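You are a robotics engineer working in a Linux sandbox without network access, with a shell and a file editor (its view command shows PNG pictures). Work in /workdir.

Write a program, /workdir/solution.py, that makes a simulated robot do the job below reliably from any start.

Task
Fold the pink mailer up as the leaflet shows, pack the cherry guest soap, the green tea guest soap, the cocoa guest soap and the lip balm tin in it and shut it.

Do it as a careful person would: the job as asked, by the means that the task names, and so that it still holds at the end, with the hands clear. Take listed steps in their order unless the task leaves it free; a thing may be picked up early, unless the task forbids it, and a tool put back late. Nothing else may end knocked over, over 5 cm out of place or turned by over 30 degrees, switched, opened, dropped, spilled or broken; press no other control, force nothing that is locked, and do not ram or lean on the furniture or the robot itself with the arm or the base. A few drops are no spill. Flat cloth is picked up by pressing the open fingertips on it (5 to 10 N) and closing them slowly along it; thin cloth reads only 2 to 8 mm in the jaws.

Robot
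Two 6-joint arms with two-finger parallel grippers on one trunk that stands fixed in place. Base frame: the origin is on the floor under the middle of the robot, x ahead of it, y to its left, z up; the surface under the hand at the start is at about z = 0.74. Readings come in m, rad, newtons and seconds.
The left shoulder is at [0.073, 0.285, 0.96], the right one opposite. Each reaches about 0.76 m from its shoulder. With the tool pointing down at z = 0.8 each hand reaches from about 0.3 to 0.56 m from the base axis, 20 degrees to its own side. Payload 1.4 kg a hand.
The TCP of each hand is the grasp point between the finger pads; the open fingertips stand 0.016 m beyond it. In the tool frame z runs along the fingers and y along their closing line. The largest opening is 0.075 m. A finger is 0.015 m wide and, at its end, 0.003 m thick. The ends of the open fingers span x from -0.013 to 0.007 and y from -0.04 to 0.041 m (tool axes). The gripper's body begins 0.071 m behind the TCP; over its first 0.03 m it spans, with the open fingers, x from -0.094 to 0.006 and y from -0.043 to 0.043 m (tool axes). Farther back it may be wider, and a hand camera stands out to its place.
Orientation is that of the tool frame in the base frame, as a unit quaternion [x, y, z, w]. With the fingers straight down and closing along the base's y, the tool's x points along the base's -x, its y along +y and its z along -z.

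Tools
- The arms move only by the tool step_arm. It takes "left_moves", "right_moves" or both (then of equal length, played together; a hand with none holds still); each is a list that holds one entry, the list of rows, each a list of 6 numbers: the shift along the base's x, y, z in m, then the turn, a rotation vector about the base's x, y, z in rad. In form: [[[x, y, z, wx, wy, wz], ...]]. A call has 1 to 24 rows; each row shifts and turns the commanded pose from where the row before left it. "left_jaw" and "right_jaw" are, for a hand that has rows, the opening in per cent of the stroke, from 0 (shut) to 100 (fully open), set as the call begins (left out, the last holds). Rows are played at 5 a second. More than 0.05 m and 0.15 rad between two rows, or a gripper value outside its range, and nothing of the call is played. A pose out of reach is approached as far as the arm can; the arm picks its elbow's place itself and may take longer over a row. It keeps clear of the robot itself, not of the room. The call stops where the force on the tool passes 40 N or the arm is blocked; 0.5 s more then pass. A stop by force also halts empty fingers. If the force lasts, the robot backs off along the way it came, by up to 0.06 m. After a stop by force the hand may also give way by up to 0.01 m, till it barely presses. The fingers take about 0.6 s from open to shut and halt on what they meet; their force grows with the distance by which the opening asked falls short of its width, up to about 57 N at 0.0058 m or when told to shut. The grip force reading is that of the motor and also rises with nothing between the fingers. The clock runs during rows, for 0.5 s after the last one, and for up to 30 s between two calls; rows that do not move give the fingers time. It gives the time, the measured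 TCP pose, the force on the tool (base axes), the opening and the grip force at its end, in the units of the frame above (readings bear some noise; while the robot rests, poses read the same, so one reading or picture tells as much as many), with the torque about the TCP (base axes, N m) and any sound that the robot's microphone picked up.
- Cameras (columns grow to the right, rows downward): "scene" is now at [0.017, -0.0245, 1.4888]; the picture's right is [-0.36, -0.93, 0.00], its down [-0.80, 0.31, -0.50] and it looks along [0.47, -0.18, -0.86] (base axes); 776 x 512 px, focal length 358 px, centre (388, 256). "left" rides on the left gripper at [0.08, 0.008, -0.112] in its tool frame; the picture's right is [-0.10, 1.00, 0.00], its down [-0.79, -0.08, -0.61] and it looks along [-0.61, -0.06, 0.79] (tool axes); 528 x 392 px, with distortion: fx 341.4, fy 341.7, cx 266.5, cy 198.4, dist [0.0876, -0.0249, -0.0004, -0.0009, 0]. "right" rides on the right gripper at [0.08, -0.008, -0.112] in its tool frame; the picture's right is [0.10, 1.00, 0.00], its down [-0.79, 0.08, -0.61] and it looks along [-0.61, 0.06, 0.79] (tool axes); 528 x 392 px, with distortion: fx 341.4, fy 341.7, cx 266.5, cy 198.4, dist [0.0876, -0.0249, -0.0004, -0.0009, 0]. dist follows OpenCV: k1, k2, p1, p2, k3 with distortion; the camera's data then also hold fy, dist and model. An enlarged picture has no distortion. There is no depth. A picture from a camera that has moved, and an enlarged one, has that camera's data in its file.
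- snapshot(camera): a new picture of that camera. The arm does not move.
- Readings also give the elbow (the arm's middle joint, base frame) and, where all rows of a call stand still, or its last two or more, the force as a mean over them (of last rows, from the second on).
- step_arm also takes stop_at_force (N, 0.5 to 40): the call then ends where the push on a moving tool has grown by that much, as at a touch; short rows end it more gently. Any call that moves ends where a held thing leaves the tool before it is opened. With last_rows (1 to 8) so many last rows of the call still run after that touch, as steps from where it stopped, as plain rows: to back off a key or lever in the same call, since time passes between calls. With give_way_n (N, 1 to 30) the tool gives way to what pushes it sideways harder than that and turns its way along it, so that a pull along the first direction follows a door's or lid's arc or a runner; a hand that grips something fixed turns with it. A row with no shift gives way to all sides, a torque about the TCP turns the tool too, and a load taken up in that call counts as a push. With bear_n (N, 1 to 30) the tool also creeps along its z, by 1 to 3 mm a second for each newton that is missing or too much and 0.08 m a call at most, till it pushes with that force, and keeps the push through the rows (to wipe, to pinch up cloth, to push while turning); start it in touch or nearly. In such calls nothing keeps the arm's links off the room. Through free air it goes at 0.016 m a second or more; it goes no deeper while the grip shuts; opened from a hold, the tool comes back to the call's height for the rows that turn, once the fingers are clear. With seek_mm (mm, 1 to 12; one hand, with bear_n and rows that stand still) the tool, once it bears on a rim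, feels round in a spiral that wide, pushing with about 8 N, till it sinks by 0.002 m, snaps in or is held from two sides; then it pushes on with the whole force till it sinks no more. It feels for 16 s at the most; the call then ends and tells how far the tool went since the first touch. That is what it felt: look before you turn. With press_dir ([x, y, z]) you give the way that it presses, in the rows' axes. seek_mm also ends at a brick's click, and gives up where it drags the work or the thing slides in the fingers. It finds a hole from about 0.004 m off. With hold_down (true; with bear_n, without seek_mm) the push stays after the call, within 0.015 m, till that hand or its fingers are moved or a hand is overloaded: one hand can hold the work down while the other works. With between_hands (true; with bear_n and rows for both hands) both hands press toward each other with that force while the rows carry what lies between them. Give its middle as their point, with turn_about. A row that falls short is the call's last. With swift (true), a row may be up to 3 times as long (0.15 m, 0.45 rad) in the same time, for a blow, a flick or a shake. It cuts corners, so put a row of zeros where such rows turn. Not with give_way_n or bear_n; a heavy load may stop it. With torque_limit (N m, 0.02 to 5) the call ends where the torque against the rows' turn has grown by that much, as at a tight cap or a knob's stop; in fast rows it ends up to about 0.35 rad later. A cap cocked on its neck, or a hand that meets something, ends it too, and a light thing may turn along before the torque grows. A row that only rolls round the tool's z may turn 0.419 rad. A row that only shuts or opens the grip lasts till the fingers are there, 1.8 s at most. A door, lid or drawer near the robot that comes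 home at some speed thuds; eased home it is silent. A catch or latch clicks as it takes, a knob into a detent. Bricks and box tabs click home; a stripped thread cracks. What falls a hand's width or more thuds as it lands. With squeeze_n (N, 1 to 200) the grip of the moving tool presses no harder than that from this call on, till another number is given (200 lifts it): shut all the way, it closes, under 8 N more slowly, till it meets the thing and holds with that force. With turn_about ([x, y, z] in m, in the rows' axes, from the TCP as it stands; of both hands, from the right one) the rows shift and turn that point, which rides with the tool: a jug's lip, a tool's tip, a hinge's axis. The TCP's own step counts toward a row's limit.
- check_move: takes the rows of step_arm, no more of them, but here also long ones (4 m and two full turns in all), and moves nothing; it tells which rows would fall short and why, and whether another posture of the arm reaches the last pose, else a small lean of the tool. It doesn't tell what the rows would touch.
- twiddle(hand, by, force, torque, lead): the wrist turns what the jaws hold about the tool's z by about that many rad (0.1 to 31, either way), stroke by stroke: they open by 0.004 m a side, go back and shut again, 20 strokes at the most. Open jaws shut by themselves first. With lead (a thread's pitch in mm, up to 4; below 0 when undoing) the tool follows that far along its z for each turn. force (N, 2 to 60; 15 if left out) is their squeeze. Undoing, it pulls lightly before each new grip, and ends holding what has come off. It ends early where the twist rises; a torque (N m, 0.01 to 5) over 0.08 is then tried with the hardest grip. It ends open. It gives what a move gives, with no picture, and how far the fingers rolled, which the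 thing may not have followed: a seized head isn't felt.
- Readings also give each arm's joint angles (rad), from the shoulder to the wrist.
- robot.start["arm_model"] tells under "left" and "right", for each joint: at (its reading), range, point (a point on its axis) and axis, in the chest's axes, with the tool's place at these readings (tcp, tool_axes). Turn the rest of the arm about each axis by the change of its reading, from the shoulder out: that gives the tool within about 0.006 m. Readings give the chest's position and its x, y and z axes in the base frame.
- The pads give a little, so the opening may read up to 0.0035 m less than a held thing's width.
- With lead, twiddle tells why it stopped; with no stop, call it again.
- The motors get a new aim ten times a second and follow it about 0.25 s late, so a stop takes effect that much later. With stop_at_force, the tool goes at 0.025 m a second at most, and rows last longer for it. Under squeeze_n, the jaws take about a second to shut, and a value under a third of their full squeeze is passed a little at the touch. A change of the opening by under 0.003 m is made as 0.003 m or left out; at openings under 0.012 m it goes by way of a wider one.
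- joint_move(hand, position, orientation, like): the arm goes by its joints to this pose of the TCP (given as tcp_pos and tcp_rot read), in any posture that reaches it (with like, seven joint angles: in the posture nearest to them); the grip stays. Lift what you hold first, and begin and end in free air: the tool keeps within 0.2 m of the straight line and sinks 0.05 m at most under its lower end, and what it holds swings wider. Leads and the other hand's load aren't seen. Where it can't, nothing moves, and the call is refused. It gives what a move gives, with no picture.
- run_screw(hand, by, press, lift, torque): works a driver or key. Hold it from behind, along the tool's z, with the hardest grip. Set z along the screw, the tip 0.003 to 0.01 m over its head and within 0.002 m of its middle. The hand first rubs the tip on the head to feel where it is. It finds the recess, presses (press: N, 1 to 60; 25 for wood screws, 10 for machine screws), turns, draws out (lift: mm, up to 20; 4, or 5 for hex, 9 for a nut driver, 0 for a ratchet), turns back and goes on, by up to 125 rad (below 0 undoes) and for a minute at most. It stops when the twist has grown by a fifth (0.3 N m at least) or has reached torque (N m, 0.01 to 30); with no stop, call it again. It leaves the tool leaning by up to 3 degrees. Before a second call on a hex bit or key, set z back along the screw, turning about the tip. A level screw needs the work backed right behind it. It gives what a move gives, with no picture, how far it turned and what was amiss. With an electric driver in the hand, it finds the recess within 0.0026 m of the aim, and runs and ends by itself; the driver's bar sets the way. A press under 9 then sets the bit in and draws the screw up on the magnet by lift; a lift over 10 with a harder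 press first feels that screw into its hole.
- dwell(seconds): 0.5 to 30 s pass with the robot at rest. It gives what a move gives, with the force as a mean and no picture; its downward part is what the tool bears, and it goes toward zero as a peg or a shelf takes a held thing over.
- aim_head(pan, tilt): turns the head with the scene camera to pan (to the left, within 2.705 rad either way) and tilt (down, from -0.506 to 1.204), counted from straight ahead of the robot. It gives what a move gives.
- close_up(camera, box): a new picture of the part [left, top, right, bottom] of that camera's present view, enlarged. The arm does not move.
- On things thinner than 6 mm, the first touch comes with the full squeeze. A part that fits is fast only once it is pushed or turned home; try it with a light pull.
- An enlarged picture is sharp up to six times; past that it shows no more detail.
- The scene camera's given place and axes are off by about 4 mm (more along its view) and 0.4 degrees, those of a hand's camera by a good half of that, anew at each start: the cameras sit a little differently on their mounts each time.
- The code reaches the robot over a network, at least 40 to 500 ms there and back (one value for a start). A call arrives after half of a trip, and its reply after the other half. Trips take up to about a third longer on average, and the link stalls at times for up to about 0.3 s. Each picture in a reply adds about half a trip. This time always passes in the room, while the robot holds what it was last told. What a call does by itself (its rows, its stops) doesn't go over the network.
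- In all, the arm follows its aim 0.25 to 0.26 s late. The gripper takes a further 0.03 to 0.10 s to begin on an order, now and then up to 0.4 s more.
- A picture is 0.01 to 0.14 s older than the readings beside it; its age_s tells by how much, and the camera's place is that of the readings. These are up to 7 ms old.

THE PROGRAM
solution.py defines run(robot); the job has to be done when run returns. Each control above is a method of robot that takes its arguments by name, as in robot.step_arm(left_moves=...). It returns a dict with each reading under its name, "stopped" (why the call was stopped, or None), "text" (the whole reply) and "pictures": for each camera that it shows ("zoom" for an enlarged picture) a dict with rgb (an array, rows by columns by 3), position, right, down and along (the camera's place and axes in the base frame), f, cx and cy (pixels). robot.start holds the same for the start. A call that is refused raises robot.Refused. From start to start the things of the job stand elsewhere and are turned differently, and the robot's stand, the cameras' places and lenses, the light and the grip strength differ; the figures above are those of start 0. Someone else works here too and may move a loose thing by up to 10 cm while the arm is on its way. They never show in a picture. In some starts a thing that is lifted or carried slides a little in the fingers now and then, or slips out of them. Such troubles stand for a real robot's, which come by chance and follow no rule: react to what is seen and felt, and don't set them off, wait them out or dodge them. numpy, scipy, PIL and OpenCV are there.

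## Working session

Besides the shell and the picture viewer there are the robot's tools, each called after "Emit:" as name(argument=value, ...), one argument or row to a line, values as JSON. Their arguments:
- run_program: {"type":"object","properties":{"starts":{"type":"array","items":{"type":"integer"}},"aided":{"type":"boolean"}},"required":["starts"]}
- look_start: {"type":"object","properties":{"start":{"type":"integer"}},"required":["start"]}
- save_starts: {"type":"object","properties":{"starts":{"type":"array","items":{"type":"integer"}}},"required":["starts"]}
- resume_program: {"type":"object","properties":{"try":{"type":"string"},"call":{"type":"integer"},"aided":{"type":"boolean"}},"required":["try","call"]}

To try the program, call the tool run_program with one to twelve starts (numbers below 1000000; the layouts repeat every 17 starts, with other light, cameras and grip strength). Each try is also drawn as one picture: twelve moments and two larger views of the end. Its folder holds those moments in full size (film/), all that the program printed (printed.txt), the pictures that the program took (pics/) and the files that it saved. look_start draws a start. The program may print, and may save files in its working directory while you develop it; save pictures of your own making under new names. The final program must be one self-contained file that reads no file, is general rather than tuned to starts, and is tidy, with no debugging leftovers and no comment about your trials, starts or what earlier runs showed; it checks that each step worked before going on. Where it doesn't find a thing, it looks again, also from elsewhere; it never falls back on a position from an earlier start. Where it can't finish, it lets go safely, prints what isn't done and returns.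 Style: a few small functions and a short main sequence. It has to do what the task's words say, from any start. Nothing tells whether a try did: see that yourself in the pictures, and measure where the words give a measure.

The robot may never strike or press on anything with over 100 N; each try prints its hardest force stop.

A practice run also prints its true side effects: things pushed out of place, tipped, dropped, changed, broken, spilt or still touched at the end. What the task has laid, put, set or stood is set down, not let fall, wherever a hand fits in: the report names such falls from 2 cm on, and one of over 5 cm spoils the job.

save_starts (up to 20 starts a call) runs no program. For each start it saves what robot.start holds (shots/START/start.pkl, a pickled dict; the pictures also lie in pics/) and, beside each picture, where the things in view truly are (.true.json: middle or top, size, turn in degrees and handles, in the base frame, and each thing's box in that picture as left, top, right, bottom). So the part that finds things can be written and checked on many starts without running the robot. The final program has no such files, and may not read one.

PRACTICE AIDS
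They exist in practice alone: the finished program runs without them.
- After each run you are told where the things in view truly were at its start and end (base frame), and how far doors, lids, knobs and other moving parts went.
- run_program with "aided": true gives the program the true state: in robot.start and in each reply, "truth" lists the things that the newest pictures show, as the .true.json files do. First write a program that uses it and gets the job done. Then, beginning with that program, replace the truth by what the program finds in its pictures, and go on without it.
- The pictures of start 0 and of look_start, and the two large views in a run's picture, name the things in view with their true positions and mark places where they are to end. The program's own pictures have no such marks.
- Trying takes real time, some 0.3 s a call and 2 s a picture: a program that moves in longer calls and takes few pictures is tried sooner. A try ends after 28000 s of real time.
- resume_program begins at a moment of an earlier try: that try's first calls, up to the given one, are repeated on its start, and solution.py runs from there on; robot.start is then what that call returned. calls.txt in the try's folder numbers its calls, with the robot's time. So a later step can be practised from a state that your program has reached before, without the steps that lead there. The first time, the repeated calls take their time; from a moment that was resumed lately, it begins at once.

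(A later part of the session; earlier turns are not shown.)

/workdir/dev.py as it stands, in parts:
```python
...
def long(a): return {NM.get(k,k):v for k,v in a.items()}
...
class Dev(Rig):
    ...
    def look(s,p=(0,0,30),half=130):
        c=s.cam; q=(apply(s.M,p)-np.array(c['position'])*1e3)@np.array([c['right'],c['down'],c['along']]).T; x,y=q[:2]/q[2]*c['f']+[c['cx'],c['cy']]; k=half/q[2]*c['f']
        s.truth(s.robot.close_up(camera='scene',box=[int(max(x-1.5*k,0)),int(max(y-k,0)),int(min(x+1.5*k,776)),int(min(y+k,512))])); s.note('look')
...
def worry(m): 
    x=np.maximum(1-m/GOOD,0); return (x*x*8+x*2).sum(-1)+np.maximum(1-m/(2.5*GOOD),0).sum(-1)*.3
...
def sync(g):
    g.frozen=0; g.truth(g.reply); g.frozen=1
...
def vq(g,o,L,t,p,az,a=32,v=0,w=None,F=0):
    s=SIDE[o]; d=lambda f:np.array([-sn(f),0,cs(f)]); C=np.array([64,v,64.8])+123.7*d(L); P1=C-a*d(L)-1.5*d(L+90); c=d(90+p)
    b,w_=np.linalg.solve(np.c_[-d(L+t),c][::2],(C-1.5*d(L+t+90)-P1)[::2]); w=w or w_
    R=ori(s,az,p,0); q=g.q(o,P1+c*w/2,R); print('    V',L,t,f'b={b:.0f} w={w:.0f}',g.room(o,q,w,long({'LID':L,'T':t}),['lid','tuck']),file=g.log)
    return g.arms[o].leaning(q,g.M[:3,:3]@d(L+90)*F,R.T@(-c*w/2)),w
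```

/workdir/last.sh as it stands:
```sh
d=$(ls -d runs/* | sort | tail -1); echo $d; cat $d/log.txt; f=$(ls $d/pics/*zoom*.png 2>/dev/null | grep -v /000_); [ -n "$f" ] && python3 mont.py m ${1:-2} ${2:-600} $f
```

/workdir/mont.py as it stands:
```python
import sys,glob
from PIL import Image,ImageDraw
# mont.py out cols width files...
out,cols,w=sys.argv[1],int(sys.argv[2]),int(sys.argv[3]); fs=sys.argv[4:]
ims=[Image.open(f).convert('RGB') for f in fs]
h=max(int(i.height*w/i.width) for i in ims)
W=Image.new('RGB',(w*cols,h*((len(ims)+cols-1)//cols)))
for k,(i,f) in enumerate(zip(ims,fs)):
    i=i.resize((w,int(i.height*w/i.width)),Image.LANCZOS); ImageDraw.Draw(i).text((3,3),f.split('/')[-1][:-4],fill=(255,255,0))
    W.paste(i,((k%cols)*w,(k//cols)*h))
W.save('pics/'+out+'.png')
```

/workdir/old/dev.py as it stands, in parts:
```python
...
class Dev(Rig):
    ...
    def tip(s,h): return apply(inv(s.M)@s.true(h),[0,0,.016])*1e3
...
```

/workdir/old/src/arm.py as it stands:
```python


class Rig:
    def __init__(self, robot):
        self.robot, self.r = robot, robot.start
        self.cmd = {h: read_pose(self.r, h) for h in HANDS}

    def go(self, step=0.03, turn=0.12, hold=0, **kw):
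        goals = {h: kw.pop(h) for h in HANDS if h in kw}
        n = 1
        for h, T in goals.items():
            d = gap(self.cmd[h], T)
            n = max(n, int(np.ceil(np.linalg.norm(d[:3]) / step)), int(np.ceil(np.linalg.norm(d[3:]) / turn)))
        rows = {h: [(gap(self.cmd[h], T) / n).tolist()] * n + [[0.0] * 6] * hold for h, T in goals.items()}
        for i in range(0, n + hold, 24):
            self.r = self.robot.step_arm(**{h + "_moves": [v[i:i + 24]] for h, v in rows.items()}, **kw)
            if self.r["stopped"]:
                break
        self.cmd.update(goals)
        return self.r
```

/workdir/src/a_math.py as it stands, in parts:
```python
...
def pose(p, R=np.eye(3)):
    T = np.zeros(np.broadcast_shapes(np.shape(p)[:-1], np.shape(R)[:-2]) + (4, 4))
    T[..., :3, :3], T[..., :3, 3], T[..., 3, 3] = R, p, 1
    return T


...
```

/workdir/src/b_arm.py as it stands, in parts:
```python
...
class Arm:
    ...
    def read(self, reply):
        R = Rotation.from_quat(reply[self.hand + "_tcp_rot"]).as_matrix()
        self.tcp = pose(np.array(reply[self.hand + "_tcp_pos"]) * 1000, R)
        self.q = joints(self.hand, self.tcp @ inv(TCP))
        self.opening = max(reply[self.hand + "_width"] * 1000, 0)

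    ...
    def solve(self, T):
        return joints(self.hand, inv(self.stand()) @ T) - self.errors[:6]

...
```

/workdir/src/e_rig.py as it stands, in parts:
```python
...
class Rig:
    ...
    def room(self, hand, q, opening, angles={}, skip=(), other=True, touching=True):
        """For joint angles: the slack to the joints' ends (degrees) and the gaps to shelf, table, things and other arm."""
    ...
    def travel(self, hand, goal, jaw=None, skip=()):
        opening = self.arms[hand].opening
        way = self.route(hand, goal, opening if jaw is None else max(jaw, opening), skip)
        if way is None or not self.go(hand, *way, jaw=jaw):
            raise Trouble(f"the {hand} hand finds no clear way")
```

```bash
cd /workdir && sed -n 226,253p dev.py; cat src/a_math.py src/b_arm.py src/c_card.py src/e_rig.py
```

```text
    H=o.leaning(hq,[*(.4*Rad*(W@d)[:2]),-N]); F=-d*(Rad+.4*Fz)-Fz*Z
    g.play({h:[lean(E-Z,R,F,A)],o.hand:[H]},step=8,turn=.06); T=inv(g.M)@arm.tip(); z0=apply(T,A); P=apply(T,B)
    st=lambda:f"{g.angles.get(pan,0):.1f}/{g.angles.get('front' if pan=='back' else pan.replace('outer','inner'),0):.1f}"
    up=lift*Z
    way=[lean(P+up,R,F*[1,1,-.5],B)] if lift else []
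    way+=[lean(P+up,ori(psi,gam*.7,lam0),F,B),lean(P+up,ori(psi2,gam,lam),F,B)]
    g.go(h,*way,turn=turn); b1=st(); p1=apply(inv(g.M)@arm.tip(),B)
    g.go(h,lean(E-d*6,ori(psi2,gam,lam+8),-d*3.5-Z,B),step=8); b2=st(); p2=apply(inv(g.M)@arm.tip(),B)
    g.go(h,k.q(E+d*15+6*Z,ori(psi2,gam,lam-10),B))
    r=st()
    g.go(h,k.q(E-d*12+25*Z,ori(0,0,15),B)); g.go(h,lean(E-d*12+Z,ori(0,0,15),[0,0,-4],B),step=8); g.go(h,k.q(E+25*Z,ori(0,0,15),B))
    g.log=log; print(f'R{Rad} psi{psi} gam{gam} lam0={lam0} sg{sg} lift{lift} turn{turn}: butt',z0,'cam',b1,p1,'up',b2,p2,'rest',r,'flat',st(),file=log,flush=True)

def enter(k,hq,N,Rad=5.5,psi=8,gam=28,lam0=9,lam=34,sg=1,lam2=40):
    g,h,E,d=k.g,k.h,k.E*[1,1,0],k.d; arm=g.arms[h]; o=g.arms[OTHER[h]]; A,B=(k.L,k.S)[::sg]; W=g.M[:3,:3]
    ori=lambda p,ga,l:k.ori(sg*p,sg*ga,l)
    lean=lambda p,R,F,pt:arm.leaning(k.q(p,R,pt),W@np.array(F,float),pt)
    R=ori(psi,0,lam0)
    g.travel(h,k.q(E+d*12+25*Z,R,A),jaw=75); g.go(h,k.q(E+d*12+8*Z,R,A)+(arm.aim-arm.q)*.5)
    g.go(h,lean(E+d*9-Z,R,[0,0,-3],A),step=5,turn=.03)
    H=o.leaning(hq,[*(.4*Rad*(W@d)[:2]),-N]); F=-d*(Rad+.8)-2*Z
    g.play({h:[lean(E-Z,R,F,A)],o.hand:[H]},step=8,turn=.06,tag='butt'); P=apply(inv(g.M)@arm.tip(),B)
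    g.go(h,lean(P,ori(psi,gam*.7,lam0),F,B),lean(P,ori(-3,gam,lam),F,B),lean(P,ori(0,gam,lam2),F*.8,B),turn=.11,tag='cam')
def swung(p,b,f): return apply(about([64,0,1.5],rot(Y,b))@frames(np.eye(4),{'front':f})['front'],p)
def park(g,h,**kw): g.travel(h,joints(h,pose([330,330*SIDE[h],920],tool(0))),**kw)
def leave(g,h,up=30,**kw):
    a=g.arms[h]; g.go(h,a.q,a.solve(pose(up*Z)@a.tip()),tag='leave',**kw)

import numpy as np
import cv2
from scipy.spatial.transform import Rotation

X, Y, Z = np.eye(3)
SIDE = {"left": 1, "right": -1}
OTHER = {"left": "right", "right": "left"}
TABLE = 740.0


def spin(v):
    return cv2.Rodrigues(np.asarray(v, float))[0]


def rot(axis, degrees):
    return spin(np.asarray(axis, float) / np.linalg.norm(axis) * np.radians(degrees))


def turns(axis, angle):
    """Rotation matrices about a coordinate axis, for an array of angles in rad."""
    R = np.zeros(np.shape(angle) + (3, 3))
    i, j = (axis + 1) % 3, (axis + 2) % 3
    R[..., axis, axis] = 1
    R[..., i, i] = R[..., j, j] = np.cos(angle)
    R[..., j, i] = np.sin(angle)
    R[..., i, j] = -R[..., j, i]
    return R


def pose(p, R=np.eye(3)):
    T = np.zeros(np.broadcast_shapes(np.shape(p)[:-1], np.shape(R)[:-2]) + (4, 4))
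    T[..., :3, :3], T[..., :3, 3], T[..., 3, 3] = R, p, 1
    return T


def inv(T):
    return pose(-T[:3, :3].T @ T[:3, 3], T[:3, :3].T)


def apply(T, p):
    return np.asarray(p, float) @ T[:3, :3].T + T[:3, 3]


def about(point, R):
    """The turn R about a point."""
    return pose(point - R @ np.asarray(point, float), R)


def gap(A, B):
    """The shift and the rotation vector that lead from one pose to another."""
    return np.r_[B[:3, 3] - A[:3, 3], Rotation.from_matrix(B[:3, :3] @ A[:3, :3].T).as_rotvec()]


def norm(v):
    return np.linalg.norm(v, axis=-1)


# The arms. The working point of a hand is the middle between its fingertips.
DOWN = np.diag([-1.0, 1.0, -1.0])
UPPER, FORE, CRANK, WRIST = 263.93, 245.0, 60.06, 74.73
TIP, TCP = np.array([44.0, 0.0, 181.56]), pose([0, 0, -16.0])
LOW = np.array([-2.583, -1.536, 0.5, -1.536, -1.536, -2.059])
HIGH = np.array([3.019, 2.059, 3.054, 1.536, 1.536, 2.059])
STIFFNESS = np.array([80, 80, 80, 10, 10, 10]) * 1000.0
FRICTION = np.radians([0.3, 0.8, 0.5, 0.5, 0.4, 0.3])
SHELF = np.array([[-1000, -440, 795], [162, 440, 860]])

# Spheres that cover an arm: link (6 hand, 3 wrist, 2 forearm), x, y, z, radius, and whether it rides on a finger.
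# Those with a y have a twin on the other side.
BALLS = [(6, 0, 1, -5, 5, 1), (6, -1, 2, -15, 7, 1), (6, -4, 2, -26, 9, 1), (6, -17, 2, -26, 6, 1), (6, -3, 3, -42, 9, 1),
         (6, -16, 3, -42, 9, 1), (6, -30, 3, -40, 7, 1), (6, -4, 6, -60, 11, 1), (6, -24, 6, -60, 11, 1),
         (6, -46, 6, -58, 10, 1), (6, -6, 10, -80, 13, 1), (6, -35, 10, -78, 13, 1), (6, -62, 10, -76, 13, 1),
         (6, -85, 12, -79, 13, 1), (6, -10, 30, -100, 15, 0), (6, -44, 30, -100, 15, 0), (6, -82, 30, -101, 15, 0),
         (6, -10, 0, -100, 15, 0), (6, -84, 0, -111, 20, 0), (6, -44, 0, -134, 31, 0), (6, -45, 0, -177, 33, 0),
         (6, 84, 0, -137, 20, 0), (6, 45, 0, -140, 10, 0), (6, 10, 0, -140, 10, 0),
         (3, -73, 0, 78, 30, 0), (3, -71, 0, 51, 30, 0), (3, -5, 0, 4, 49, 0),
         (2, -60, 0, 195, 38, 0), (2, -60, 0, 135, 37, 0), (2, -60, 0, 75, 40, 0)]
BALLS = np.array(BALLS + [(k, x, -y, z, r, -f) for k, x, y, z, r, f in BALLS if y], float)
RADII = BALLS[:, 4]
AT_TIP = (BALLS[:, 0] == 6) & (BALLS[:, 3] > -30)


def shoulder(hand):
    return np.array([60.0, 300.0 * SIDE[hand], 960.0])


def chain(hand, q):
    """The frames of the six joints and of the fingertips, for an array of joint angles."""
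    s = SIDE[hand]
    steps = ((shoulder(hand), 2, -s), (20 * X, 1, 1), (UPPER * Z, 1, 1), ([-CRANK, 0, FORE], 1, 1),
             (WRIST * Z, 0, -s), (0 * Z, 2, -s))
    frames = [np.eye(4)]
    for k, (link, axis, sign) in enumerate(steps):
        frames.append(frames[-1] @ pose(link, turns(axis, sign * q[..., k])))
    return frames[1:] + [frames[-1] @ pose(TIP)]


def joints(hand, T):
    """The joint angles for an array of fingertip poses; out of reach, the elbow's angle falls under its range."""
    s, R = SIDE[hand], T[..., :3, :3]
    w = T[..., :3, 3] - R @ TIP - shoulder(hand)
    yaw = np.arctan2(w[..., 1], w[..., 0])
    R = turns(2, -yaw) @ R
    pitch = np.arctan2(R[..., 0, 2], R[..., 2, 2]) % (2 * np.pi)
    R = turns(1, -pitch) @ R
    r, z = norm(w[..., :2]) - 20 - WRIST * np.sin(pitch), w[..., 2] - WRIST * np.cos(pitch)
    fore = np.hypot(FORE, CRANK)
    c = (r * r + z * z - UPPER ** 2 - fore ** 2) / (2 * UPPER * fore)
    bend = np.arccos(np.clip(c, -1, 1))
    q2 = np.arctan2(r, z) - np.arctan2(fore * np.sin(bend), UPPER + fore * np.cos(bend))
    q3 = bend + np.arctan2(CRANK, FORE) - np.maximum(c - 1, 0) * 10
    return np.stack([-s * yaw, q2, q3, pitch - q2 - q3, -s * np.arctan2(-R[..., 1, 2], R[..., 2, 2]),
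                     -s * np.arctan2(-R[..., 0, 1], R[..., 0, 0])], -1)


def jacobian(hand, q, point=(0, 0, 0)):
    """How a point of the hand shifts (three columns) and the hand turns (three more) with each joint."""
    frames, s = chain(hand, q), SIDE[hand]
    axes = np.array([F[:3, :3] @ a for F, a in zip(frames, (-s * Z, Y, Y, Y, -s * X, -s * Z))])
    return np.c_[np.cross(axes, apply(frames[6], point) - np.array(frames)[:6, :3, 3]), axes]


def spheres(hand, q, opening):
    frames, local = chain(hand, q), BALLS[:, 1:4] + np.outer(BALLS[:, 5], Y) * opening / 2
    centres = np.zeros(q.shape[:-1] + (len(BALLS), 3), np.float32)
    for k in (2, 3, 6):
        on = BALLS[:, 0] == k
        centres[..., on, :] = local[on] @ np.swapaxes(frames[k][..., :3, :3], -1, -2) + frames[k][..., None, :3, 3]
    return centres


def shelf_gap(centres):
    to_shelf = norm(np.maximum(0, np.maximum(SHELF[0] - centres, centres - SHELF[1])))
    return (np.minimum(to_shelf, norm(abs(centres) - shoulder("left")) - 62) - RADII).min(-1)


def arm_gap(a, b):
    d = (a * a).sum(-1)[..., :, None] + (b * b).sum(-1)[..., None, :] - 2 * a @ np.swapaxes(b, -1, -2)
    return (np.sqrt(np.maximum(d, 0)) - RADII[:, None] - RADII).min((-1, -2))


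class Arm:
    """One arm: its joints as read and as commanded, and the errors between what is read and what is true."""

    def __init__(self, hand, reply):
        self.hand, self.errors = hand, np.zeros(17)
        self.read(reply)
        self.aim = self.q

    def read(self, reply):
        R = Rotation.from_quat(reply[self.hand + "_tcp_rot"]).as_matrix()
        self.tcp = pose(np.array(reply[self.hand + "_tcp_pos"]) * 1000, R)
        self.q = joints(self.hand, self.tcp @ inv(TCP))
        self.opening = max(reply[self.hand + "_width"] * 1000, 0)

    def stand(self, errors=None):
        e = self.errors if errors is None else errors
        return pose(e[12:15]) @ about(shoulder(self.hand), spin([e[15], e[16], 0]))

    def tip(self, q=None, errors=None):
        e = self.errors if errors is None else errors
        return self.stand(e) @ chain(self.hand, (self.q if q is None else q) + e[:6])[6]

    def solve(self, T):
        return joints(self.hand, inv(self.stand()) @ T) - self.errors[:6]

    def balls(self, q, opening):
        return apply(self.stand(), spheres(self.hand, q + self.errors[:6], opening))

    def leaning(self, q, force, point=(0, 0, 0), torque=(0, 0, 0)):
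        """The command that makes the soft joints rest at q while the hand pushes with this force."""
        return q + jacobian(self.hand, q, point) @ np.r_[force, torque] / STIFFNESS

    def push(self):
        """The force with which the fingertips push, from how far the joints trail their command."""
        J = jacobian(self.hand, self.q)[:, :3]
        return np.linalg.lstsq(J / (STIFFNESS * FRICTION)[:, None], (self.aim - self.q) / FRICTION, rcond=None)[0]


# The mailer as a flat drawing: x toward the lid, y to the left, from the middle of its floor.
# A panel is given by its parent, a point on its crease, the axis about which it folds up, and its outline.
CARD = 3.0
EAR = [(67.3, 100), (67.3, 156.8), (70.5, 160), (109.8, 160), (122.7, 137), (125.5, 100)]
PANELS = {
    "base": (None, None, None, [(-64, -103.2), (-64, 103.2), (64, 103.2), (64, -103.2)]),
    "front": ("base", (-64, 0), Y, [(-64, -101.3), (-127, -101.3), (-127, -10.3), (-121.5, -9), (-118, -5.5), (-116.5, 0),
                                    (-118, 5.5), (-121.5, 9), (-127, 10.3), (-127, 101.3), (-64, 101.3)]),
    "back": ("base", (64, 0), -Y, [(64, -101.3), (64, 101.3), (127.3, 101.3), (127.3, -101.3)]),
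    "lid": ("back", (127.3, 0), -Y, [(127.3, -93.7), (127.3, 93.7), (252, 93.7), (252, -93.7)]),
    "tuck": ("lid", (251, 0), -Y, [(251, -88.3), (251, 88.3), (288, 88.3), (296, 86.7), (303, 82), (307.8, 75), (309.5, 67),
                                   (309.5, -67), (307.8, -75), (303, -82), (296, -86.7), (288, -88.3)]),
}
for _h, _s in SIDE.items():
    for _name, _parent, _v, _shape in (
            ("front ear", "front", 99.8, [(-u, v) for u, v in EAR]),
            ("back ear", "back", 99.8, EAR),
            ("outer", "base", 103.2, [(-64.2, 103.2), (-65.3, 110), (-65.3, 167.6), (65.3, 167.6), (65.3, 110), (64.2, 103.2)]),
            ("top", _h + " outer", 166.4, [(-61.3, 166.4), (-61.2, 173.1), (61.2, 173.1), (61.3, 166.4)]),
            ("inner", _h + " top", 173.1, [(-61.2, 173.1), (-58.2, 234.5), (58.2, 234.5), (61.2, 173.1)]),
            ("wing", "lid", 91.4, [(129.8, 91.4), (131, 102), (135.5, 111), (143, 120), (153, 129), (166, 138), (182, 147),
                                   (226.2, 147), (246, 91.4)])):
        PANELS[f"{_h} {_name}"] = (_parent, (0, _s * _v), _s * X, [(u, _s * v) for u, v in _shape])
SLOTS = [[(a * 20.5, b * 95), (a * 20.5, b * 99.5), (a * 47, b * 99.5), (a * 47, b * 95)] for a in (1, -1) for b in (1, -1)]


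def frames(M, angles):
    """Where each panel's part of the flat drawing lies, with the floor at M and the creases at these angles."""
    out = {}
    for name, (parent, at, axis, _) in PANELS.items():
        out[name] = out[parent] @ about([*at, CARD / 2], rot(axis, angles.get(name, 0.0))) if parent else M
    return out


def prism(outline, low, high):
    """The bounding planes (rows of normal and offset) of a convex prism: always eight sides, then its two faces."""
    hull = cv2.approxPolyDP(cv2.convexHull(np.float32(outline), clockwise=False), 2.0, True)[:, 0].astype(float)
    d = np.roll(hull, -1, 0) - hull
    n = np.c_[d[:, 1], -d[:, 0]] / norm(d)[:, None]
    sides = np.c_[n, np.zeros(len(n)), -(n @ np.array(outline).T).max(1)]
    return np.r_[sides[np.arange(8) % len(sides)], [[0, 0, -1, low], [0, 0, 1, -high]]]


PRISMS = {name: prism(panel[3], 0, CARD) for name, panel in PANELS.items()}


def solid_gap(centres, radii, planes):
    """The least distance between the spheres and the prisms."""
    planes = np.float32(planes).transpose(1, 0, 2)
    d = planes[..., :3] @ np.float32(centres).reshape(-1, 3).T + planes[..., 3:]
    d = np.hypot(np.maximum(d[:8].max(0), 0), np.maximum(d[8:].max(0), 0)).min(0)
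    return (d.reshape(centres.shape[:-1]) - radii).min(-1)


class Trouble(Exception):
    pass


def tool(yaw, lean=0, toward=0):
    """Fingers down, turned by yaw, then leaned to point toward that azimuth (degrees)."""
    return rot(rot(Z, toward) @ -Y, lean) @ rot(Z, yaw) @ DOWN


ANY_WAY = np.array([tool(yaw, lean, toward) for lean in range(0, 91, 10) for toward in range(0, 360 if lean else 1, 20)
                    for yaw in range(0, 360, 15)])
MARGINS = np.array([6, 10, 8, 6, 12])


class Rig:
    """The robot with what is known of its surroundings, and the ways to move among them."""

    def __init__(self, robot):
        self.robot, self.reply = robot, robot.start
        self.arms = {hand: Arm(hand, robot.start) for hand in SIDE}
        self.M, self.angles, self.clutter = None, {}, {}
        self.random = np.random.default_rng(0)

    def solids(self, angles={}, skip=()):
        parts = frames(angles.get("floor", self.M), {**self.angles, **angles}) if self.M is not None else {}
        return [PRISMS[name] @ inv(T) for name, T in parts.items() if name not in skip] + \
               [planes for name, planes in self.clutter.items() if name not in skip]

    def room(self, hand, q, opening, angles={}, skip=(), other=True, touching=True):
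        """For joint angles: the slack to the joints' ends (degrees) and the gaps to shelf, table, things and other arm."""
        arm, mate = self.arms[hand], self.arms[OTHER[hand]]
        read, true = spheres(hand, q, opening), arm.balls(q, opening)
        use = ~AT_TIP if touching else RADII > 0
        gaps = [np.degrees(np.minimum(q - LOW, HIGH - q).min(-1)), np.minimum(shelf_gap(read), shelf_gap(true) + 5),
                (true[..., 2] - RADII)[..., use].min(-1) - TABLE, np.full(q.shape[:-1], 99.0), np.full(q.shape[:-1], 99.0)]
        if solids := self.solids(angles, skip):
            gaps[3] = solid_gap(true[..., use, :], RADII[use], solids)
        if other:
            gaps[4] = np.minimum(arm_gap(read, spheres(mate.hand, mate.aim, mate.opening)),
                                 arm_gap(true, mate.balls(mate.q, mate.opening)) + 5)
        return np.stack(gaps, -1)

    def play(self, paths, step=30.0, turn=0.12, rest=0, **options):
        """Leads each given hand through its list of joint angles; returns whether all went as told."""
        rows = {}
        for hand, path in paths.items():
            arm, poses = self.arms[hand], []
            for a, b in zip([arm.aim] + list(path), path):
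                fine = chain(hand, np.linspace(a, b, 9))[6] @ TCP
                d = np.array([gap(A, B) for A, B in zip(fine, fine[1:])])
                count = int(8 * max(norm(d[:, :3]).max() / step, norm(d[:, 3:]).max() / turn)) + 1
                poses += list(chain(hand, np.linspace(a, b, count + 1)[1:])[6] @ TCP)
            poses = [chain(hand, arm.aim)[6] @ TCP] + poses
            rows[hand] = [(gap(A, B) * [0.001, 0.001, 0.001, 1, 1, 1]).tolist() for A, B in zip(poses, poses[1:])]
            arm.aim = path[-1]
        count = max(map(len, rows.values())) + rest
        for i in range(0, count, 24):
            moves = {hand + "_moves": [(r + [[0.0] * 6] * count)[i:min(i + 24, count)]] for hand, r in rows.items()}
            self.reply = self.robot.step_arm(**moves, **options)
            for arm in self.arms.values():
                arm.read(self.reply)
            if self.reply["stopped"] or any("out of reach" in key for key in self.reply):
                for arm in self.arms.values():
                    arm.aim = arm.q
                return False
        return True

    def go(self, hand, *path, jaw=None, **options):
        if jaw is not None:
            options[hand + "_jaw"] = float(np.clip(jaw / 0.75, 0, 100))
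        return self.play({hand: path or [self.arms[hand].aim]}, **options)

    def route(self, hand, goal, opening, skip=()):
        """A clear way through joint space, by growing a tree from either end and then cutting corners."""
        start = self.arms[hand].aim
        ends = self.room(hand, np.array([start, goal]), opening, skip=skip, touching=False)
        weights = np.array([4, 4, 3, 2, 2, 1])

        def clear(a, b):
            q = np.linspace(a, b, int(norm((b - a) * weights) / 0.1) + 2)
            need = MARGINS * [1, 1.5, 3, 3, 2]
            for end, at in zip(ends, (start, goal)):
                need = np.minimum(need, end - 1 + 12 * norm((q - at) * weights)[:, None])
            return (self.room(hand, q, opening, skip=skip, touching=False) >= need).all()

        trees, way = [[[start]], [[goal]]], [start, goal] if clear(start, goal) else None
        for k in range(600):
            if way:
                break
            mine, theirs = trees[k % 2], trees[1 - k % 2]
            to = np.clip(start + self.random.random() * (goal - start) + self.random.normal(0, 0.2 + k / 600, 6), LOW, HIGH)
            branch = min(mine, key=lambda b: norm((b[-1] - to) * weights))
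            to = branch[-1] + (to - branch[-1]) * min(1, self.random.uniform(0.3, 1.5) / norm((to - branch[-1]) * weights))
            if clear(branch[-1], to):
                mine.append(branch + [to])
                near = min(theirs, key=lambda b: norm((b[-1] - to) * weights))
                if clear(to, near[-1]):
                    way = (mine[-1] + near[::-1])[::1 - 2 * (k % 2)]
        if not way:
            return None
        short = [0]
        while short[-1] < len(way) - 1:
            i = short[-1]
            short.append(next(j for j in range(len(way) - 1, i, -1) if j == i + 1 or clear(way[i], way[j])))
        return [way[i] for i in short[1:]]

    def travel(self, hand, goal, jaw=None, skip=()):
        opening = self.arms[hand].opening
        way = self.route(hand, goal, opening if jaw is None else max(jaw, opening), skip)
        if way is None or not self.go(hand, *way, jaw=jaw):
            raise Trouble(f"the {hand} hand finds no clear way")
```

```bash
cd /workdir && sh last.sh 2 700 | tail -40
```

```text
303 snap  
   grip right T [283.   0.] ang 160 flip 1 cost 4.0 [  6.   51.1 148.5  50.2  99. ]
305  r[ 53.9 -16.4 262.4] P[-0.5 -0.8  2. ] w45.1/0 
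306  r[ 60.6  -1.4 229.2] P[ 0.7  0.6 -3.1] w45.1/0 
307 grip r[ 60.   -1.6 227.9] P[ 0.4  0.5 -2.2] w1.9/59 T=6.6 LID=1.3 M([0.404, -0.043, 0.741], -92.0, 0)
308 strut r[ 59.6  -2.1 226.8] P[  0.6   0.8 -11.2] w1.9/59 
   sweep left cost 1.7 0.4s 
       lean 60 to -80 x-123 [ 30.2 237.1  82.5  18.6 132.1] 
       lean 60 to -80 x-123 [ 30.1 232.9  82.3  16.9 132.7] 
       lean 60 to -80 x-123 [ 28.8 220.7  81.8  22.4 133.7] 
       lean 60 to -80 x-139 [ 32.3 215.   89.5  29.2 134. ] 
       lean 60 to -80 x-151 [ 34.4 194.4  99.5  29.1 110. ] 
       lean 60 to -80 x-151 [ 35.8 203.3  99.7  13.3  91.7]
309  l[ 76.6 167.3 145.7] P[-0.2 -0.6  0.5]  M([0.404, -0.043, 0.742], -92.0, 0)
310  l[ 84.  134.7 135.4] P[-0.5  0.2 -0.5] 
311 wing l[ 46.8 130.4 122.2] P[-2.7 -0.6 -0.2] lw=27.3 M([0.404, -0.043, 0.741], -92.0, 0)
312 wing l[ 26.  113.3 123.7] P[-0.9 -3.3 -1. ] lw=65.2
313 wing l[ 19.   86.  121.4] P[ 0.7 -3.1 -1. ] lw=102.2 M([0.404, -0.043, 0.742], -92.0, 0)
314 wing l[ 31.9  68.4 127.8] P[ 1.6 -2.9 -0.5] lw=134.7
315 off l[ 13.4 149.2 138. ] P[-1.1  1.9  0.9] lw=67.6
316 snap  
317 look  
   pick left (0, 30, 25) 0.3 [42.1 62.2 92.1 11.3 99. ]
318  l[-21.9 100.6 102.7] P[ 2.5 -2.3 -4.2] 
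319  l[-26.3 101.6  72.1] P[ 2.4 -2.2 -4.5] 
320  l[-27.  101.8  68.9] P[ 1.2 -1.  -2.1] 
321  l[-26.9 101.7  69.3] P[0.1 0.1 0. ] 
322  l[-28.5 103.   65.1] P[ 1.7 -1.8 -6.3]  M([0.404, -0.043, 0.741], -92.0, 0)
323 press l[-31.3 104.4  62.7] P[ -0.2   0.2 -12.1] 
324 tuck r[ 46.6   0.6 220. ] P[ 1.2  0.4 -1.1] w2.1/58 T=41.7 LID=-0.2 B=88 M([0.404, -0.043, 0.743], -92.0, 1)
325 tuck r[ 44.2   1.4 208.5] P[-1.7 -0.5  1.1] w2.1/59 T=69 lo=90.1 LID=-3.7 B=87.5 M([0.404, -0.043, 0.744], -92.0, 1)
326 tuck r[ 41.8   0.8 194.6] P[-2.8 -1.1  0.7] w1.9/59 T=93.2 lo=89.6 LID=-5 M([0.404, -0.043, 0.744], -92.0, 2)
327 look  
328  r[ 39.1   0.7 193.2] P[-2.6 -0.5 -0.9] w35.2/1 T=71.1 LID=-1.1 B=87.9 M([0.404, -0.043, 0.741], -92.0, 0)
329 over r[ 41.1  -1.3 174.4] P[ 3.8  1.  -3.6] w35.4/1 T=91.8 LID=-2.4
330 over r[ 54.4  -0.4 170.5] P[ 3.9  1.3 -4. ] w35.4/2 T=100.8 LID=-7.9 B=87.5
331 over r[ 67.2  -0.  167.4] P[ 3.8  1.4 -4.3] w35.5/2 T=106.8 LID=-11.5 B=86
332 look  
333 off r[ -5.7 -14.9 200.1] P[-6.5 -1.9  0.4] w34.9/0 T=56 LID=1.3 B=89.7
334 look  
```

View /workdir/pics/m.png

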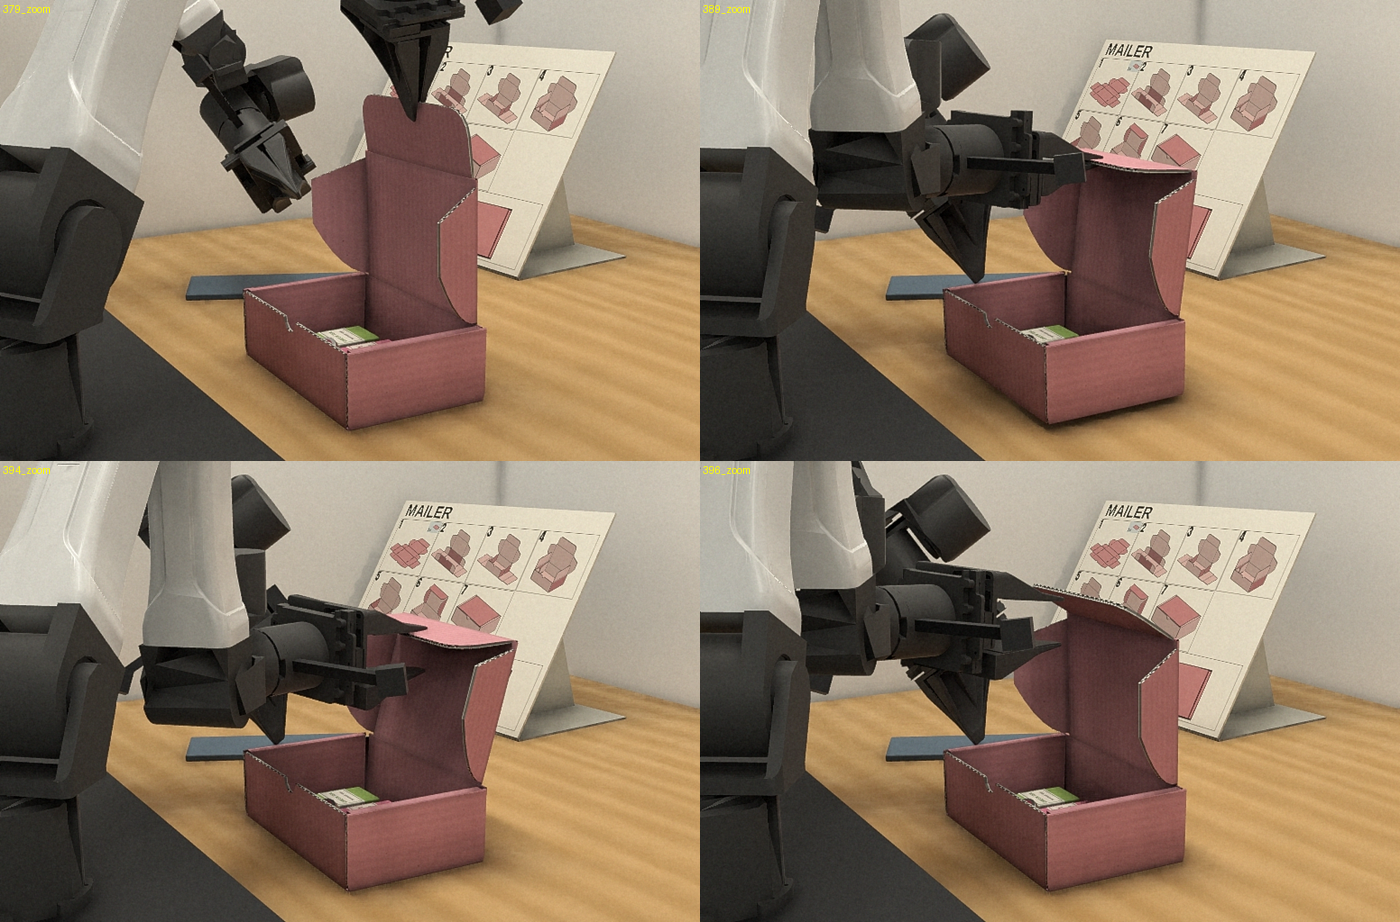

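```bash
cd /workdir && cat > solution.py <<'EOF'
exec(open('/workdir/dev.py').read())
def run(robot):
    g=Dev(robot,14,('110_start14',334)); sync(g); o='right'; arm=g.arms[o]
    g.go(o,arm.solve(arm.tip()@pose([0,0,-45])),tag='back')
    best=None
    for az in (90,-90):
        c=0
        for L,t,p,a in ((0,56,5,20),(25,56,18,26),(50,70,30,32),(55,118,30,32),(76,108,30,32)):
            q,w=vq(g,o,L,t,p,az,a,v=-15,w=75 if t<100 else None); c=max(c,worry(g.room(o,q,w,long({'LID':L,'T':t}),['lid','tuck'])))
        if best is None or c<best[0]: best=c,az
    az=best[1]; V=lambda *a,**k:vq(g,o,*a[:3],az,*a[3:],v=-15,**k)
    q,w=V(-5,56,5,20,w=75)
    g.travel(o,arm.solve(pose(60*Z)@arm.tip(q)),jaw=75); g.go(o,q,tag='in')
    for L,t,p,a in ((15,56,12,24),(30,56,20,28),(42,60,26,32),(52,70,30,32)):
        g.go(o,V(L,t,p,a,w=75,F=2)[0],tag=f'L{L}',step=15)
    g.look((0,0,110),170)
    for L,t in ((54,95),(55,118),(62,116),(69,112),(76,106)):
        q,w=V(L,t,30,32,F=2); g.go(o,q,jaw=w,tag=f'L{L} t{t}',step=10,rest=1)
        if L in (55,76): g.look((0,0,90),170)
EOF
```

```text
(no output)
```

Emit:
resume_program(
  try="runs/110_start14",
  call=334,
  aided=true,
)

```text
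start 14: the program crashed; ended at 555 s after 3 calls; force stops 0; side effects: mailer left roll is still touched; picture: runs/111_start14/film.png
truly, at the start (base frame, m): pink mailer middle [0.412, -0.109, 0.741], turned -109.0 degrees; cherry guest soap middle [0.509, 0.232, 0.757], turned 64.0 degrees; pink mailer inside top [0.416, -0.11, 0.743], turned -109.0 degrees; green tea guest soap middle [0.419, 0.276, 0.757], turned 64.0 degrees; cocoa guest soap middle [0.371, -0.4, 0.757], turned -90.0 degrees; lip balm tin middle [0.471, -0.4, 0.757], turned -90.0 degrees; pink mailer right outer wall middle [0.367, -0.236, 0.741], turned to 0.0 degrees (shut 90.0, open 0.0); pink mailer right wall top middle [0.356, -0.269, 0.741], turned to 0.0 degrees (shut 90.0, open 0.0); pink mailer right inner wall middle [0.344, -0.302, 0.741], turned to 0.0 degrees (shut 90.0, open 0.0); pink mailer right back ear middle [0.458, -0.261, 0.741], turned to 0.0 degrees (shut 90.0, open 0.0); pink mailer right front ear middle [0.28, -0.199, 0.741], turned to -0.0 degrees (shut 90.0, open 0.0); sample board middle [0.421, -0.4, 0.744], turned -90.0 degrees; pink mailer back wall middle [0.502, -0.14, 0.741], turned to -0.0 degrees (shut 90.0, open 0.0); pink mailer front wall middle [0.322, -0.077, 0.741], turned to 0.0 degrees (shut 90.0, open 0.0); pink mailer right lid wing middle [0.554, -0.281, 0.741], turned to 0.0 degrees (shut 90.0, open 0.0); pink mailer left front ear middle [0.365, 0.044, 0.741], turned to -0.0 degrees (shut 90.0, open 0.0)
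truly, at the end (base frame, m): pink mailer middle [0.404, -0.043, 0.741], turned -92.0 degrees; cherry guest soap middle [0.42, -0.039, 0.752], turned 88.0 degrees; pink mailer inside top [0.408, -0.043, 0.743], turned -92.0 degrees; green tea guest soap middle [0.417, 0.01, 0.752], turned 89.0 degrees; cocoa guest soap middle [0.426, -0.094, 0.752], turned -92.0 degrees; lip balm tin middle [0.372, -0.036, 0.76], turned -76.0 degrees; pink mailer left wall top middle [0.407, 0.057, 0.804], turned to 91.1 degrees (shut 90.0, open 0.0); pink mailer left front ear middle [0.371, 0.058, 0.772], turned to 89.6 degrees (shut 90.0, open 0.0); pink mailer left outer wall middle [0.407, 0.061, 0.773], turned to 89.6 degrees (shut 90.0, open 0.0); pink mailer left inner wall middle [0.407, 0.053, 0.773], turned to 88.3 degrees (shut 90.0, open 0.0); pink mailer tuck flap middle [0.442, -0.044, 0.944], turned to 55.9 degrees (shut 90.0, open 0.0); pink mailer left back ear middle [0.442, 0.056, 0.772], turned to 89.6 degrees (shut 90.0, open 0.0); pink mailer left lid wing middle [0.448, 0.057, 0.868], turned to 67.4 degrees (shut 90.0, open 0.0); pink mailer front wall middle [0.34, -0.041, 0.773], turned to 89.4 degrees (shut 90.0, open 0.0); pink mailer lid middle [0.467, -0.045, 0.867], turned to 1.3 degrees (shut 90.0, open 0.0); pink mailer back wall middle [0.468, -0.045, 0.773], turned to 89.7 degrees (shut 90.0, open 0.0)
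truly, parts that move: pink mailer right outer wall turns from 90 (shut) to 0 (open) degrees: 0 at the start, 0 to 89.6 on the way, 89.6 at the end; pink mailer right wall top turns from 90 (shut) to 0 (open) degrees: 0 at the start, 0 to 87.4 on the way, 87.3 at the end; pink mailer right inner wall turns from 90 (shut) to 0 (open) degrees: 0 at the start, 0 to 92 on the way, 92 at the end; pink mailer right back ear turns from 90 (shut) to 0 (open) degrees: 0 at the start, 0 to 89.6 on the way, 89.6 at the end; pink mailer right front ear turns from 90 (shut) to 0 (open) degrees: -0 at the start, -0 to -0 on the way, -0 at the end; pink mailer back wall turns from 90 (shut) to 0 (open) degrees: -0 at the start, -0 to 90.1 on the way, 89.7 at the end; pink mailer front wall turns from 90 (shut) to 0 (open) degrees: 0 at the start, 0 to 89.4 on the way, 89.4 at the end; pink mailer right lid wing turns from 90 (shut) to 0 (open) degrees: 0 at the start, 0 to 134.7 on the way, 67.3 at the end
Traceback (most recent call last):
  File "solution.py", line 13, in run
    g.travel(o,arm.solve(pose(60*Z)@arm.tip(q)),jaw=75); g.go(o,q,tag='in')
    ~~~~~~~~^^^^^^^^^^^^^^^^^^^^^^^^^^^^^^^^^^^^^^^^^^^
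  File "/workdir/src/e_rig.py", line 112, in travel
    if way is None or not self.go(hand, *way, jaw=jaw):
                          ~~~~~~~^^^^^^^^^^^^^^^^^^^^^
  File "/workdir/src/e_rig.py", line 73, in go
    return self.play({hand: path or [self.arms[hand].aim]}, **options)
           ~~~~~~~~~^^^^^^^^^^^^^^^^^^^^^^^^^^^^^^^^^^^^^^^^^^^^^^^^^^
  File "<string>", line 52, in play
Exception: reach
```

```bash
cd /workdir && sh last.sh 2 700 | tail -48
```

```text
runs/111_start14
335 back r[-43.  -28.  199.1] P[-7.  -1.9  1. ] w34.9/0  M([0.404, -0.043, 0.741], -92.0, 0)
    V 0 56 b=-34 w=75 [  0.1 227.  194.5  34.9  51.1]
    V 25 56 b=-59 w=75 [ -5.5 167.1 160.8  23.6  38.3]
    V 50 70 b=646026755902755712 w=75 [-10.  113.7 113.3  25.6  54.6]
    V 55 118 b=37 w=38 [ -8.6 138.8 125.4  31.   48.9]
    V 76 108 b=24 w=36 [-10.4 116.1  96.3  29.8  41.2]
    V 0 56 b=-34 w=75 [  9.5 229.3 194.5  45.9  42.6]
    V 25 56 b=-59 w=75 [ 35.8 171.7 160.8  31.6  31.9]
    V 50 70 b=646026755902755712 w=75 [ 57.5 117.8 113.3  31.1  24. ]
    V 55 118 b=37 w=38 [ 57.  141.8 125.4  36.5  23.3]
    V 76 108 b=24 w=36 [ 62.8 119.5  96.3  33.8  18. ]
    V -5 56 b=-30 w=75 [  8.  237.8 194.   48.8  44.9]
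337  r[ 57.3  13.3 258.4] P[0. 0. 0.] w75.0/0  [right hand out of reach, approached as far as the arm can: row 3 (row 3: joint 4 at its end (1 is at the shoulder); short by 0.018 m and 0.105 rad)]
```

```bash
cd /workdir && cat > solution.py <<'EOF'
exec(open('/workdir/dev.py').read())
def run(robot):
    g=Dev(robot,14,('110_start14',334)); sync(g); o='right'; arm=g.arms[o]
    g.go(o,arm.solve(arm.tip()@pose([0,0,-45])),tag='back')
    az=-90; V=lambda *a,**k:vq(g,o,*a[:3],az,*a[3:],v=-20,**k)
    q,w=V(-6,56,18,20,w=75)
    g.travel(o,arm.solve(arm.tip(q)@pose([0,0,-45])),jaw=75); g.go(o,q,tag='in')
    for L,t,p,a in ((15,56,18,24),(30,56,22,28),(42,60,26,32),(52,72,30,32)):
        g.go(o,V(L,t,p,a,w=75,F=2)[0],tag=f'L{L}',step=15)
    g.look((0,0,110),170)
    for L,t in ((54,95),(55,118),(62,116),(69,112),(76,106)):
        q,w=V(L,t,30,32,F=2); g.go(o,q,jaw=w,tag=f'L{L} t{t}',step=10,rest=1)
        if L in (55,76): g.look((0,0,90),170)
EOF
```

```text
(no output)
```

Emit:
resume_program(
  try="runs/110_start14",
  call=334,
  aided=true,
)

```text
start 14: the program ran to its end; ended at 564 s after 15 calls; force stops 0; side effects: mailer lid is still touched; mailer left side is still touched; mailer flap is still touched; picture: runs/112_start14/film.png
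truly, at the start (base frame, m): pink mailer middle [0.412, -0.109, 0.741], turned -109.0 degrees; cherry guest soap middle [0.509, 0.232, 0.757], turned 64.0 degrees; pink mailer inside top [0.416, -0.11, 0.743], turned -109.0 degrees; green tea guest soap middle [0.419, 0.276, 0.757], turned 64.0 degrees; cocoa guest soap middle [0.371, -0.4, 0.757], turned -90.0 degrees; lip balm tin middle [0.471, -0.4, 0.757], turned -90.0 degrees; pink mailer right outer wall middle [0.367, -0.236, 0.741], turned to 0.0 degrees (shut 90.0, open 0.0); pink mailer right wall top middle [0.356, -0.269, 0.741], turned to 0.0 degrees (shut 90.0, open 0.0); pink mailer right inner wall middle [0.344, -0.302, 0.741], turned to 0.0 degrees (shut 90.0, open 0.0); pink mailer right back ear middle [0.458, -0.261, 0.741], turned to 0.0 degrees (shut 90.0, open 0.0); pink mailer right front ear middle [0.28, -0.199, 0.741], turned to -0.0 degrees (shut 90.0, open 0.0); sample board middle [0.421, -0.4, 0.744], turned -90.0 degrees; pink mailer back wall middle [0.502, -0.14, 0.741], turned to -0.0 degrees (shut 90.0, open 0.0); pink mailer front wall middle [0.322, -0.077, 0.741], turned to 0.0 degrees (shut 90.0, open 0.0); pink mailer right lid wing middle [0.554, -0.281, 0.741], turned to 0.0 degrees (shut 90.0, open 0.0); pink mailer left front ear middle [0.365, 0.044, 0.741], turned to -0.0 degrees (shut 90.0, open 0.0)
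truly, at the end (base frame, m): pink mailer middle [0.376, -0.049, 0.742], turned -105.0 degrees; cherry guest soap middle [0.39, -0.05, 0.752], turned 74.0 degrees; green tea guest soap middle [0.4, -0.001, 0.752], turned 75.0 degrees; cocoa guest soap middle [0.382, -0.105, 0.752], turned -106.0 degrees; lip balm tin middle [0.344, -0.034, 0.76], turned -91.0 degrees; pink mailer lid middle [0.411, -0.059, 0.861], turned to 23.8 degrees (shut 90.0, open 0.0); pink mailer left wall top middle [0.402, 0.047, 0.804], turned to 95.0 degrees (shut 90.0, open 0.0); pink mailer left front ear middle [0.368, 0.057, 0.772], turned to 89.6 degrees (shut 90.0, open 0.0); pink mailer tuck flap middle [0.358, -0.045, 0.92], turned to 59.6 degrees (shut 90.0, open 0.0); pink mailer left outer wall middle [0.403, 0.051, 0.773], turned to 89.6 degrees (shut 90.0, open 0.0); pink mailer left inner wall middle [0.401, 0.044, 0.773], turned to 85.3 degrees (shut 90.0, open 0.0); pink mailer left lid wing middle [0.418, 0.045, 0.853], turned to 64.8 degrees (shut 90.0, open 0.0); pink mailer left back ear middle [0.435, 0.038, 0.771], turned to 89.6 degrees (shut 90.0, open 0.0); pink mailer right lid wing middle [0.365, -0.152, 0.853], turned to 64.5 degrees (shut 90.0, open 0.0); pink mailer right wall top middle [0.35, -0.146, 0.804], turned to 95.1 degrees (shut 90.0, open 0.0); pink mailer back wall middle [0.437, -0.066, 0.773], turned to 91.2 degrees (shut 90.0, open 0.0)
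truly, parts that move: pink mailer right outer wall turns from 90 (shut) to 0 (open) degrees: 0 at the start, 0 to 0 on the way, 0 at the end; pink mailer right wall top turns from 90 (shut) to 0 (open) degrees: 0 at the start, 0 to 95.1 on the way, 95.1 at the end; pink mailer right inner wall turns from 90 (shut) to 0 (open) degrees: 0 at the start, 0 to 0 on the way, 0 at the end; pink mailer right back ear turns from 90 (shut) to 0 (open) degrees: 0 at the start, 0 to 0 on the way, 0 at the end; pink mailer right front ear turns from 90 (shut) to 0 (open) degrees: -0 at the start, -0 to -0 on the way, -0 at the end; pink mailer back wall turns from 90 (shut) to 0 (open) degrees: -0 at the start, -0 to 91.2 on the way, 91.2 at the end; pink mailer front wall turns from 90 (shut) to 0 (open) degrees: 0 at the start, 0 to 89.4 on the way, 89.4 at the end; pink mailer right lid wing turns from 90 (shut) to 0 (open) degrees: 0 at the start, 0 to 67.3 on the way, 64.5 at the end
```

```bash
cd /workdir && sh last.sh 2 700 | tail -48
```

```text
runs/112_start14
335 back r[-42.9 -27.7 199.6] P[-7.6 -2.   2.4] w34.9/0  M([0.404, -0.043, 0.741], -92.0, 0)
    V -6 56 b=-23 w=75 [ 30.1 224.2 174.6  55.8  45.5]
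336  r[ 26.  -18.8 204.3] P[ 0.3 -0.1 -2.1] w75.0/0 
337 in r[ 41.1 -17.9 165.6] P[ 1.1 -0.2 -3.6] w75.0/0 
    V 15 56 b=-42 w=75 [ 34.  188.7 168.3  42.   39.8]
338 L15 r[  1.6 -23.8 144.9] P[-1.8  0.6  0.4] w75.0/0 LID=14.1 M([0.402, -0.044, 0.742], -93.0, 0)
    V 30 56 b=-66 w=75 [ 42.9 156.6 149.2  29.6  28.7]
339 L30 r[ -9.4 -24.8 136.6] P[-3.   1.1 -0.7] w75.0/0 LID=19.7 rw=66.8 M([0.399, -0.045, 0.742], -94.0, 0)
    V 42 60 b=-131 w=75 [ 51.2 133.  128.5  29.4  25.5]
340 L42 r[-16.8 -24.5 125.4] P[-3.4  1.4 -1.9] w75.0/0 lt=92.5 LID=22.1 lw=66.8 rt=91.7 M([0.389, -0.048, 0.742], -99.0, 0)
    V 52 72 b=439 w=75 [ 58.6 115.  110.8  35.7  28.2]
341 L52 r[-19.5 -25.1 120.8] P[-3.5  2.1 -3.8] w75.0/0 lt=93.6 LID=23.1 li=86.8 rw=65.9 rt=93.1 M([0.382, -0.049, 0.742], -102.0, 0)
342 look  
    V 54 95 b=62 w=69 [ 58.8 118.2 111.2  34.5  27.8]
343 L54 t95 r[-19.5 -25.2 123.6] P[-2.7  2.  -5.4] w71.2/16 T=52.6 lw=66.2 rt=93.6 M([0.381, -0.049, 0.742], -102.0, 0)
    V 55 118 b=37 w=38 [ 57.6 141.6 125.4  38.8  27.7]
344 L55 t118 r[ -9.8 -25.3 131.3] P[-1.9  1.5 -7.7] w39.1/3 LID=23.7 lt=95 T=56 li=85.3 rw=65.4 rt=95.1 M([0.376, -0.049, 0.742], -105.0, 0)
345 look  
    V 62 116 b=32 w=36 [ 59.4 133.3 116.8  36.   26.5]
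346 L62 t116 r[ -9.5 -24.9 131.4] P[-1.2  2.3 -7.7] w38.2/12 T=55.5 lw=65.6
    V 69 112 b=28 w=36 [ 61.5 125.5 106.8  42.4  24.1]
347 L69 t112 r[ -8.3 -25.  131. ] P[-1.5  2.6 -9.7] w37.9/11 T=57.9 rw=64.8
    V 76 106 b=25 w=37 [ 61.5 118.8  95.8  33.6  23.2]
348 L76 t106 r[ -7.5 -24.7 130.5] P[ -0.1   3.1 -12.1] w37.6/8 T=59.6 lw=64.9 B=91.2
349 look  
```

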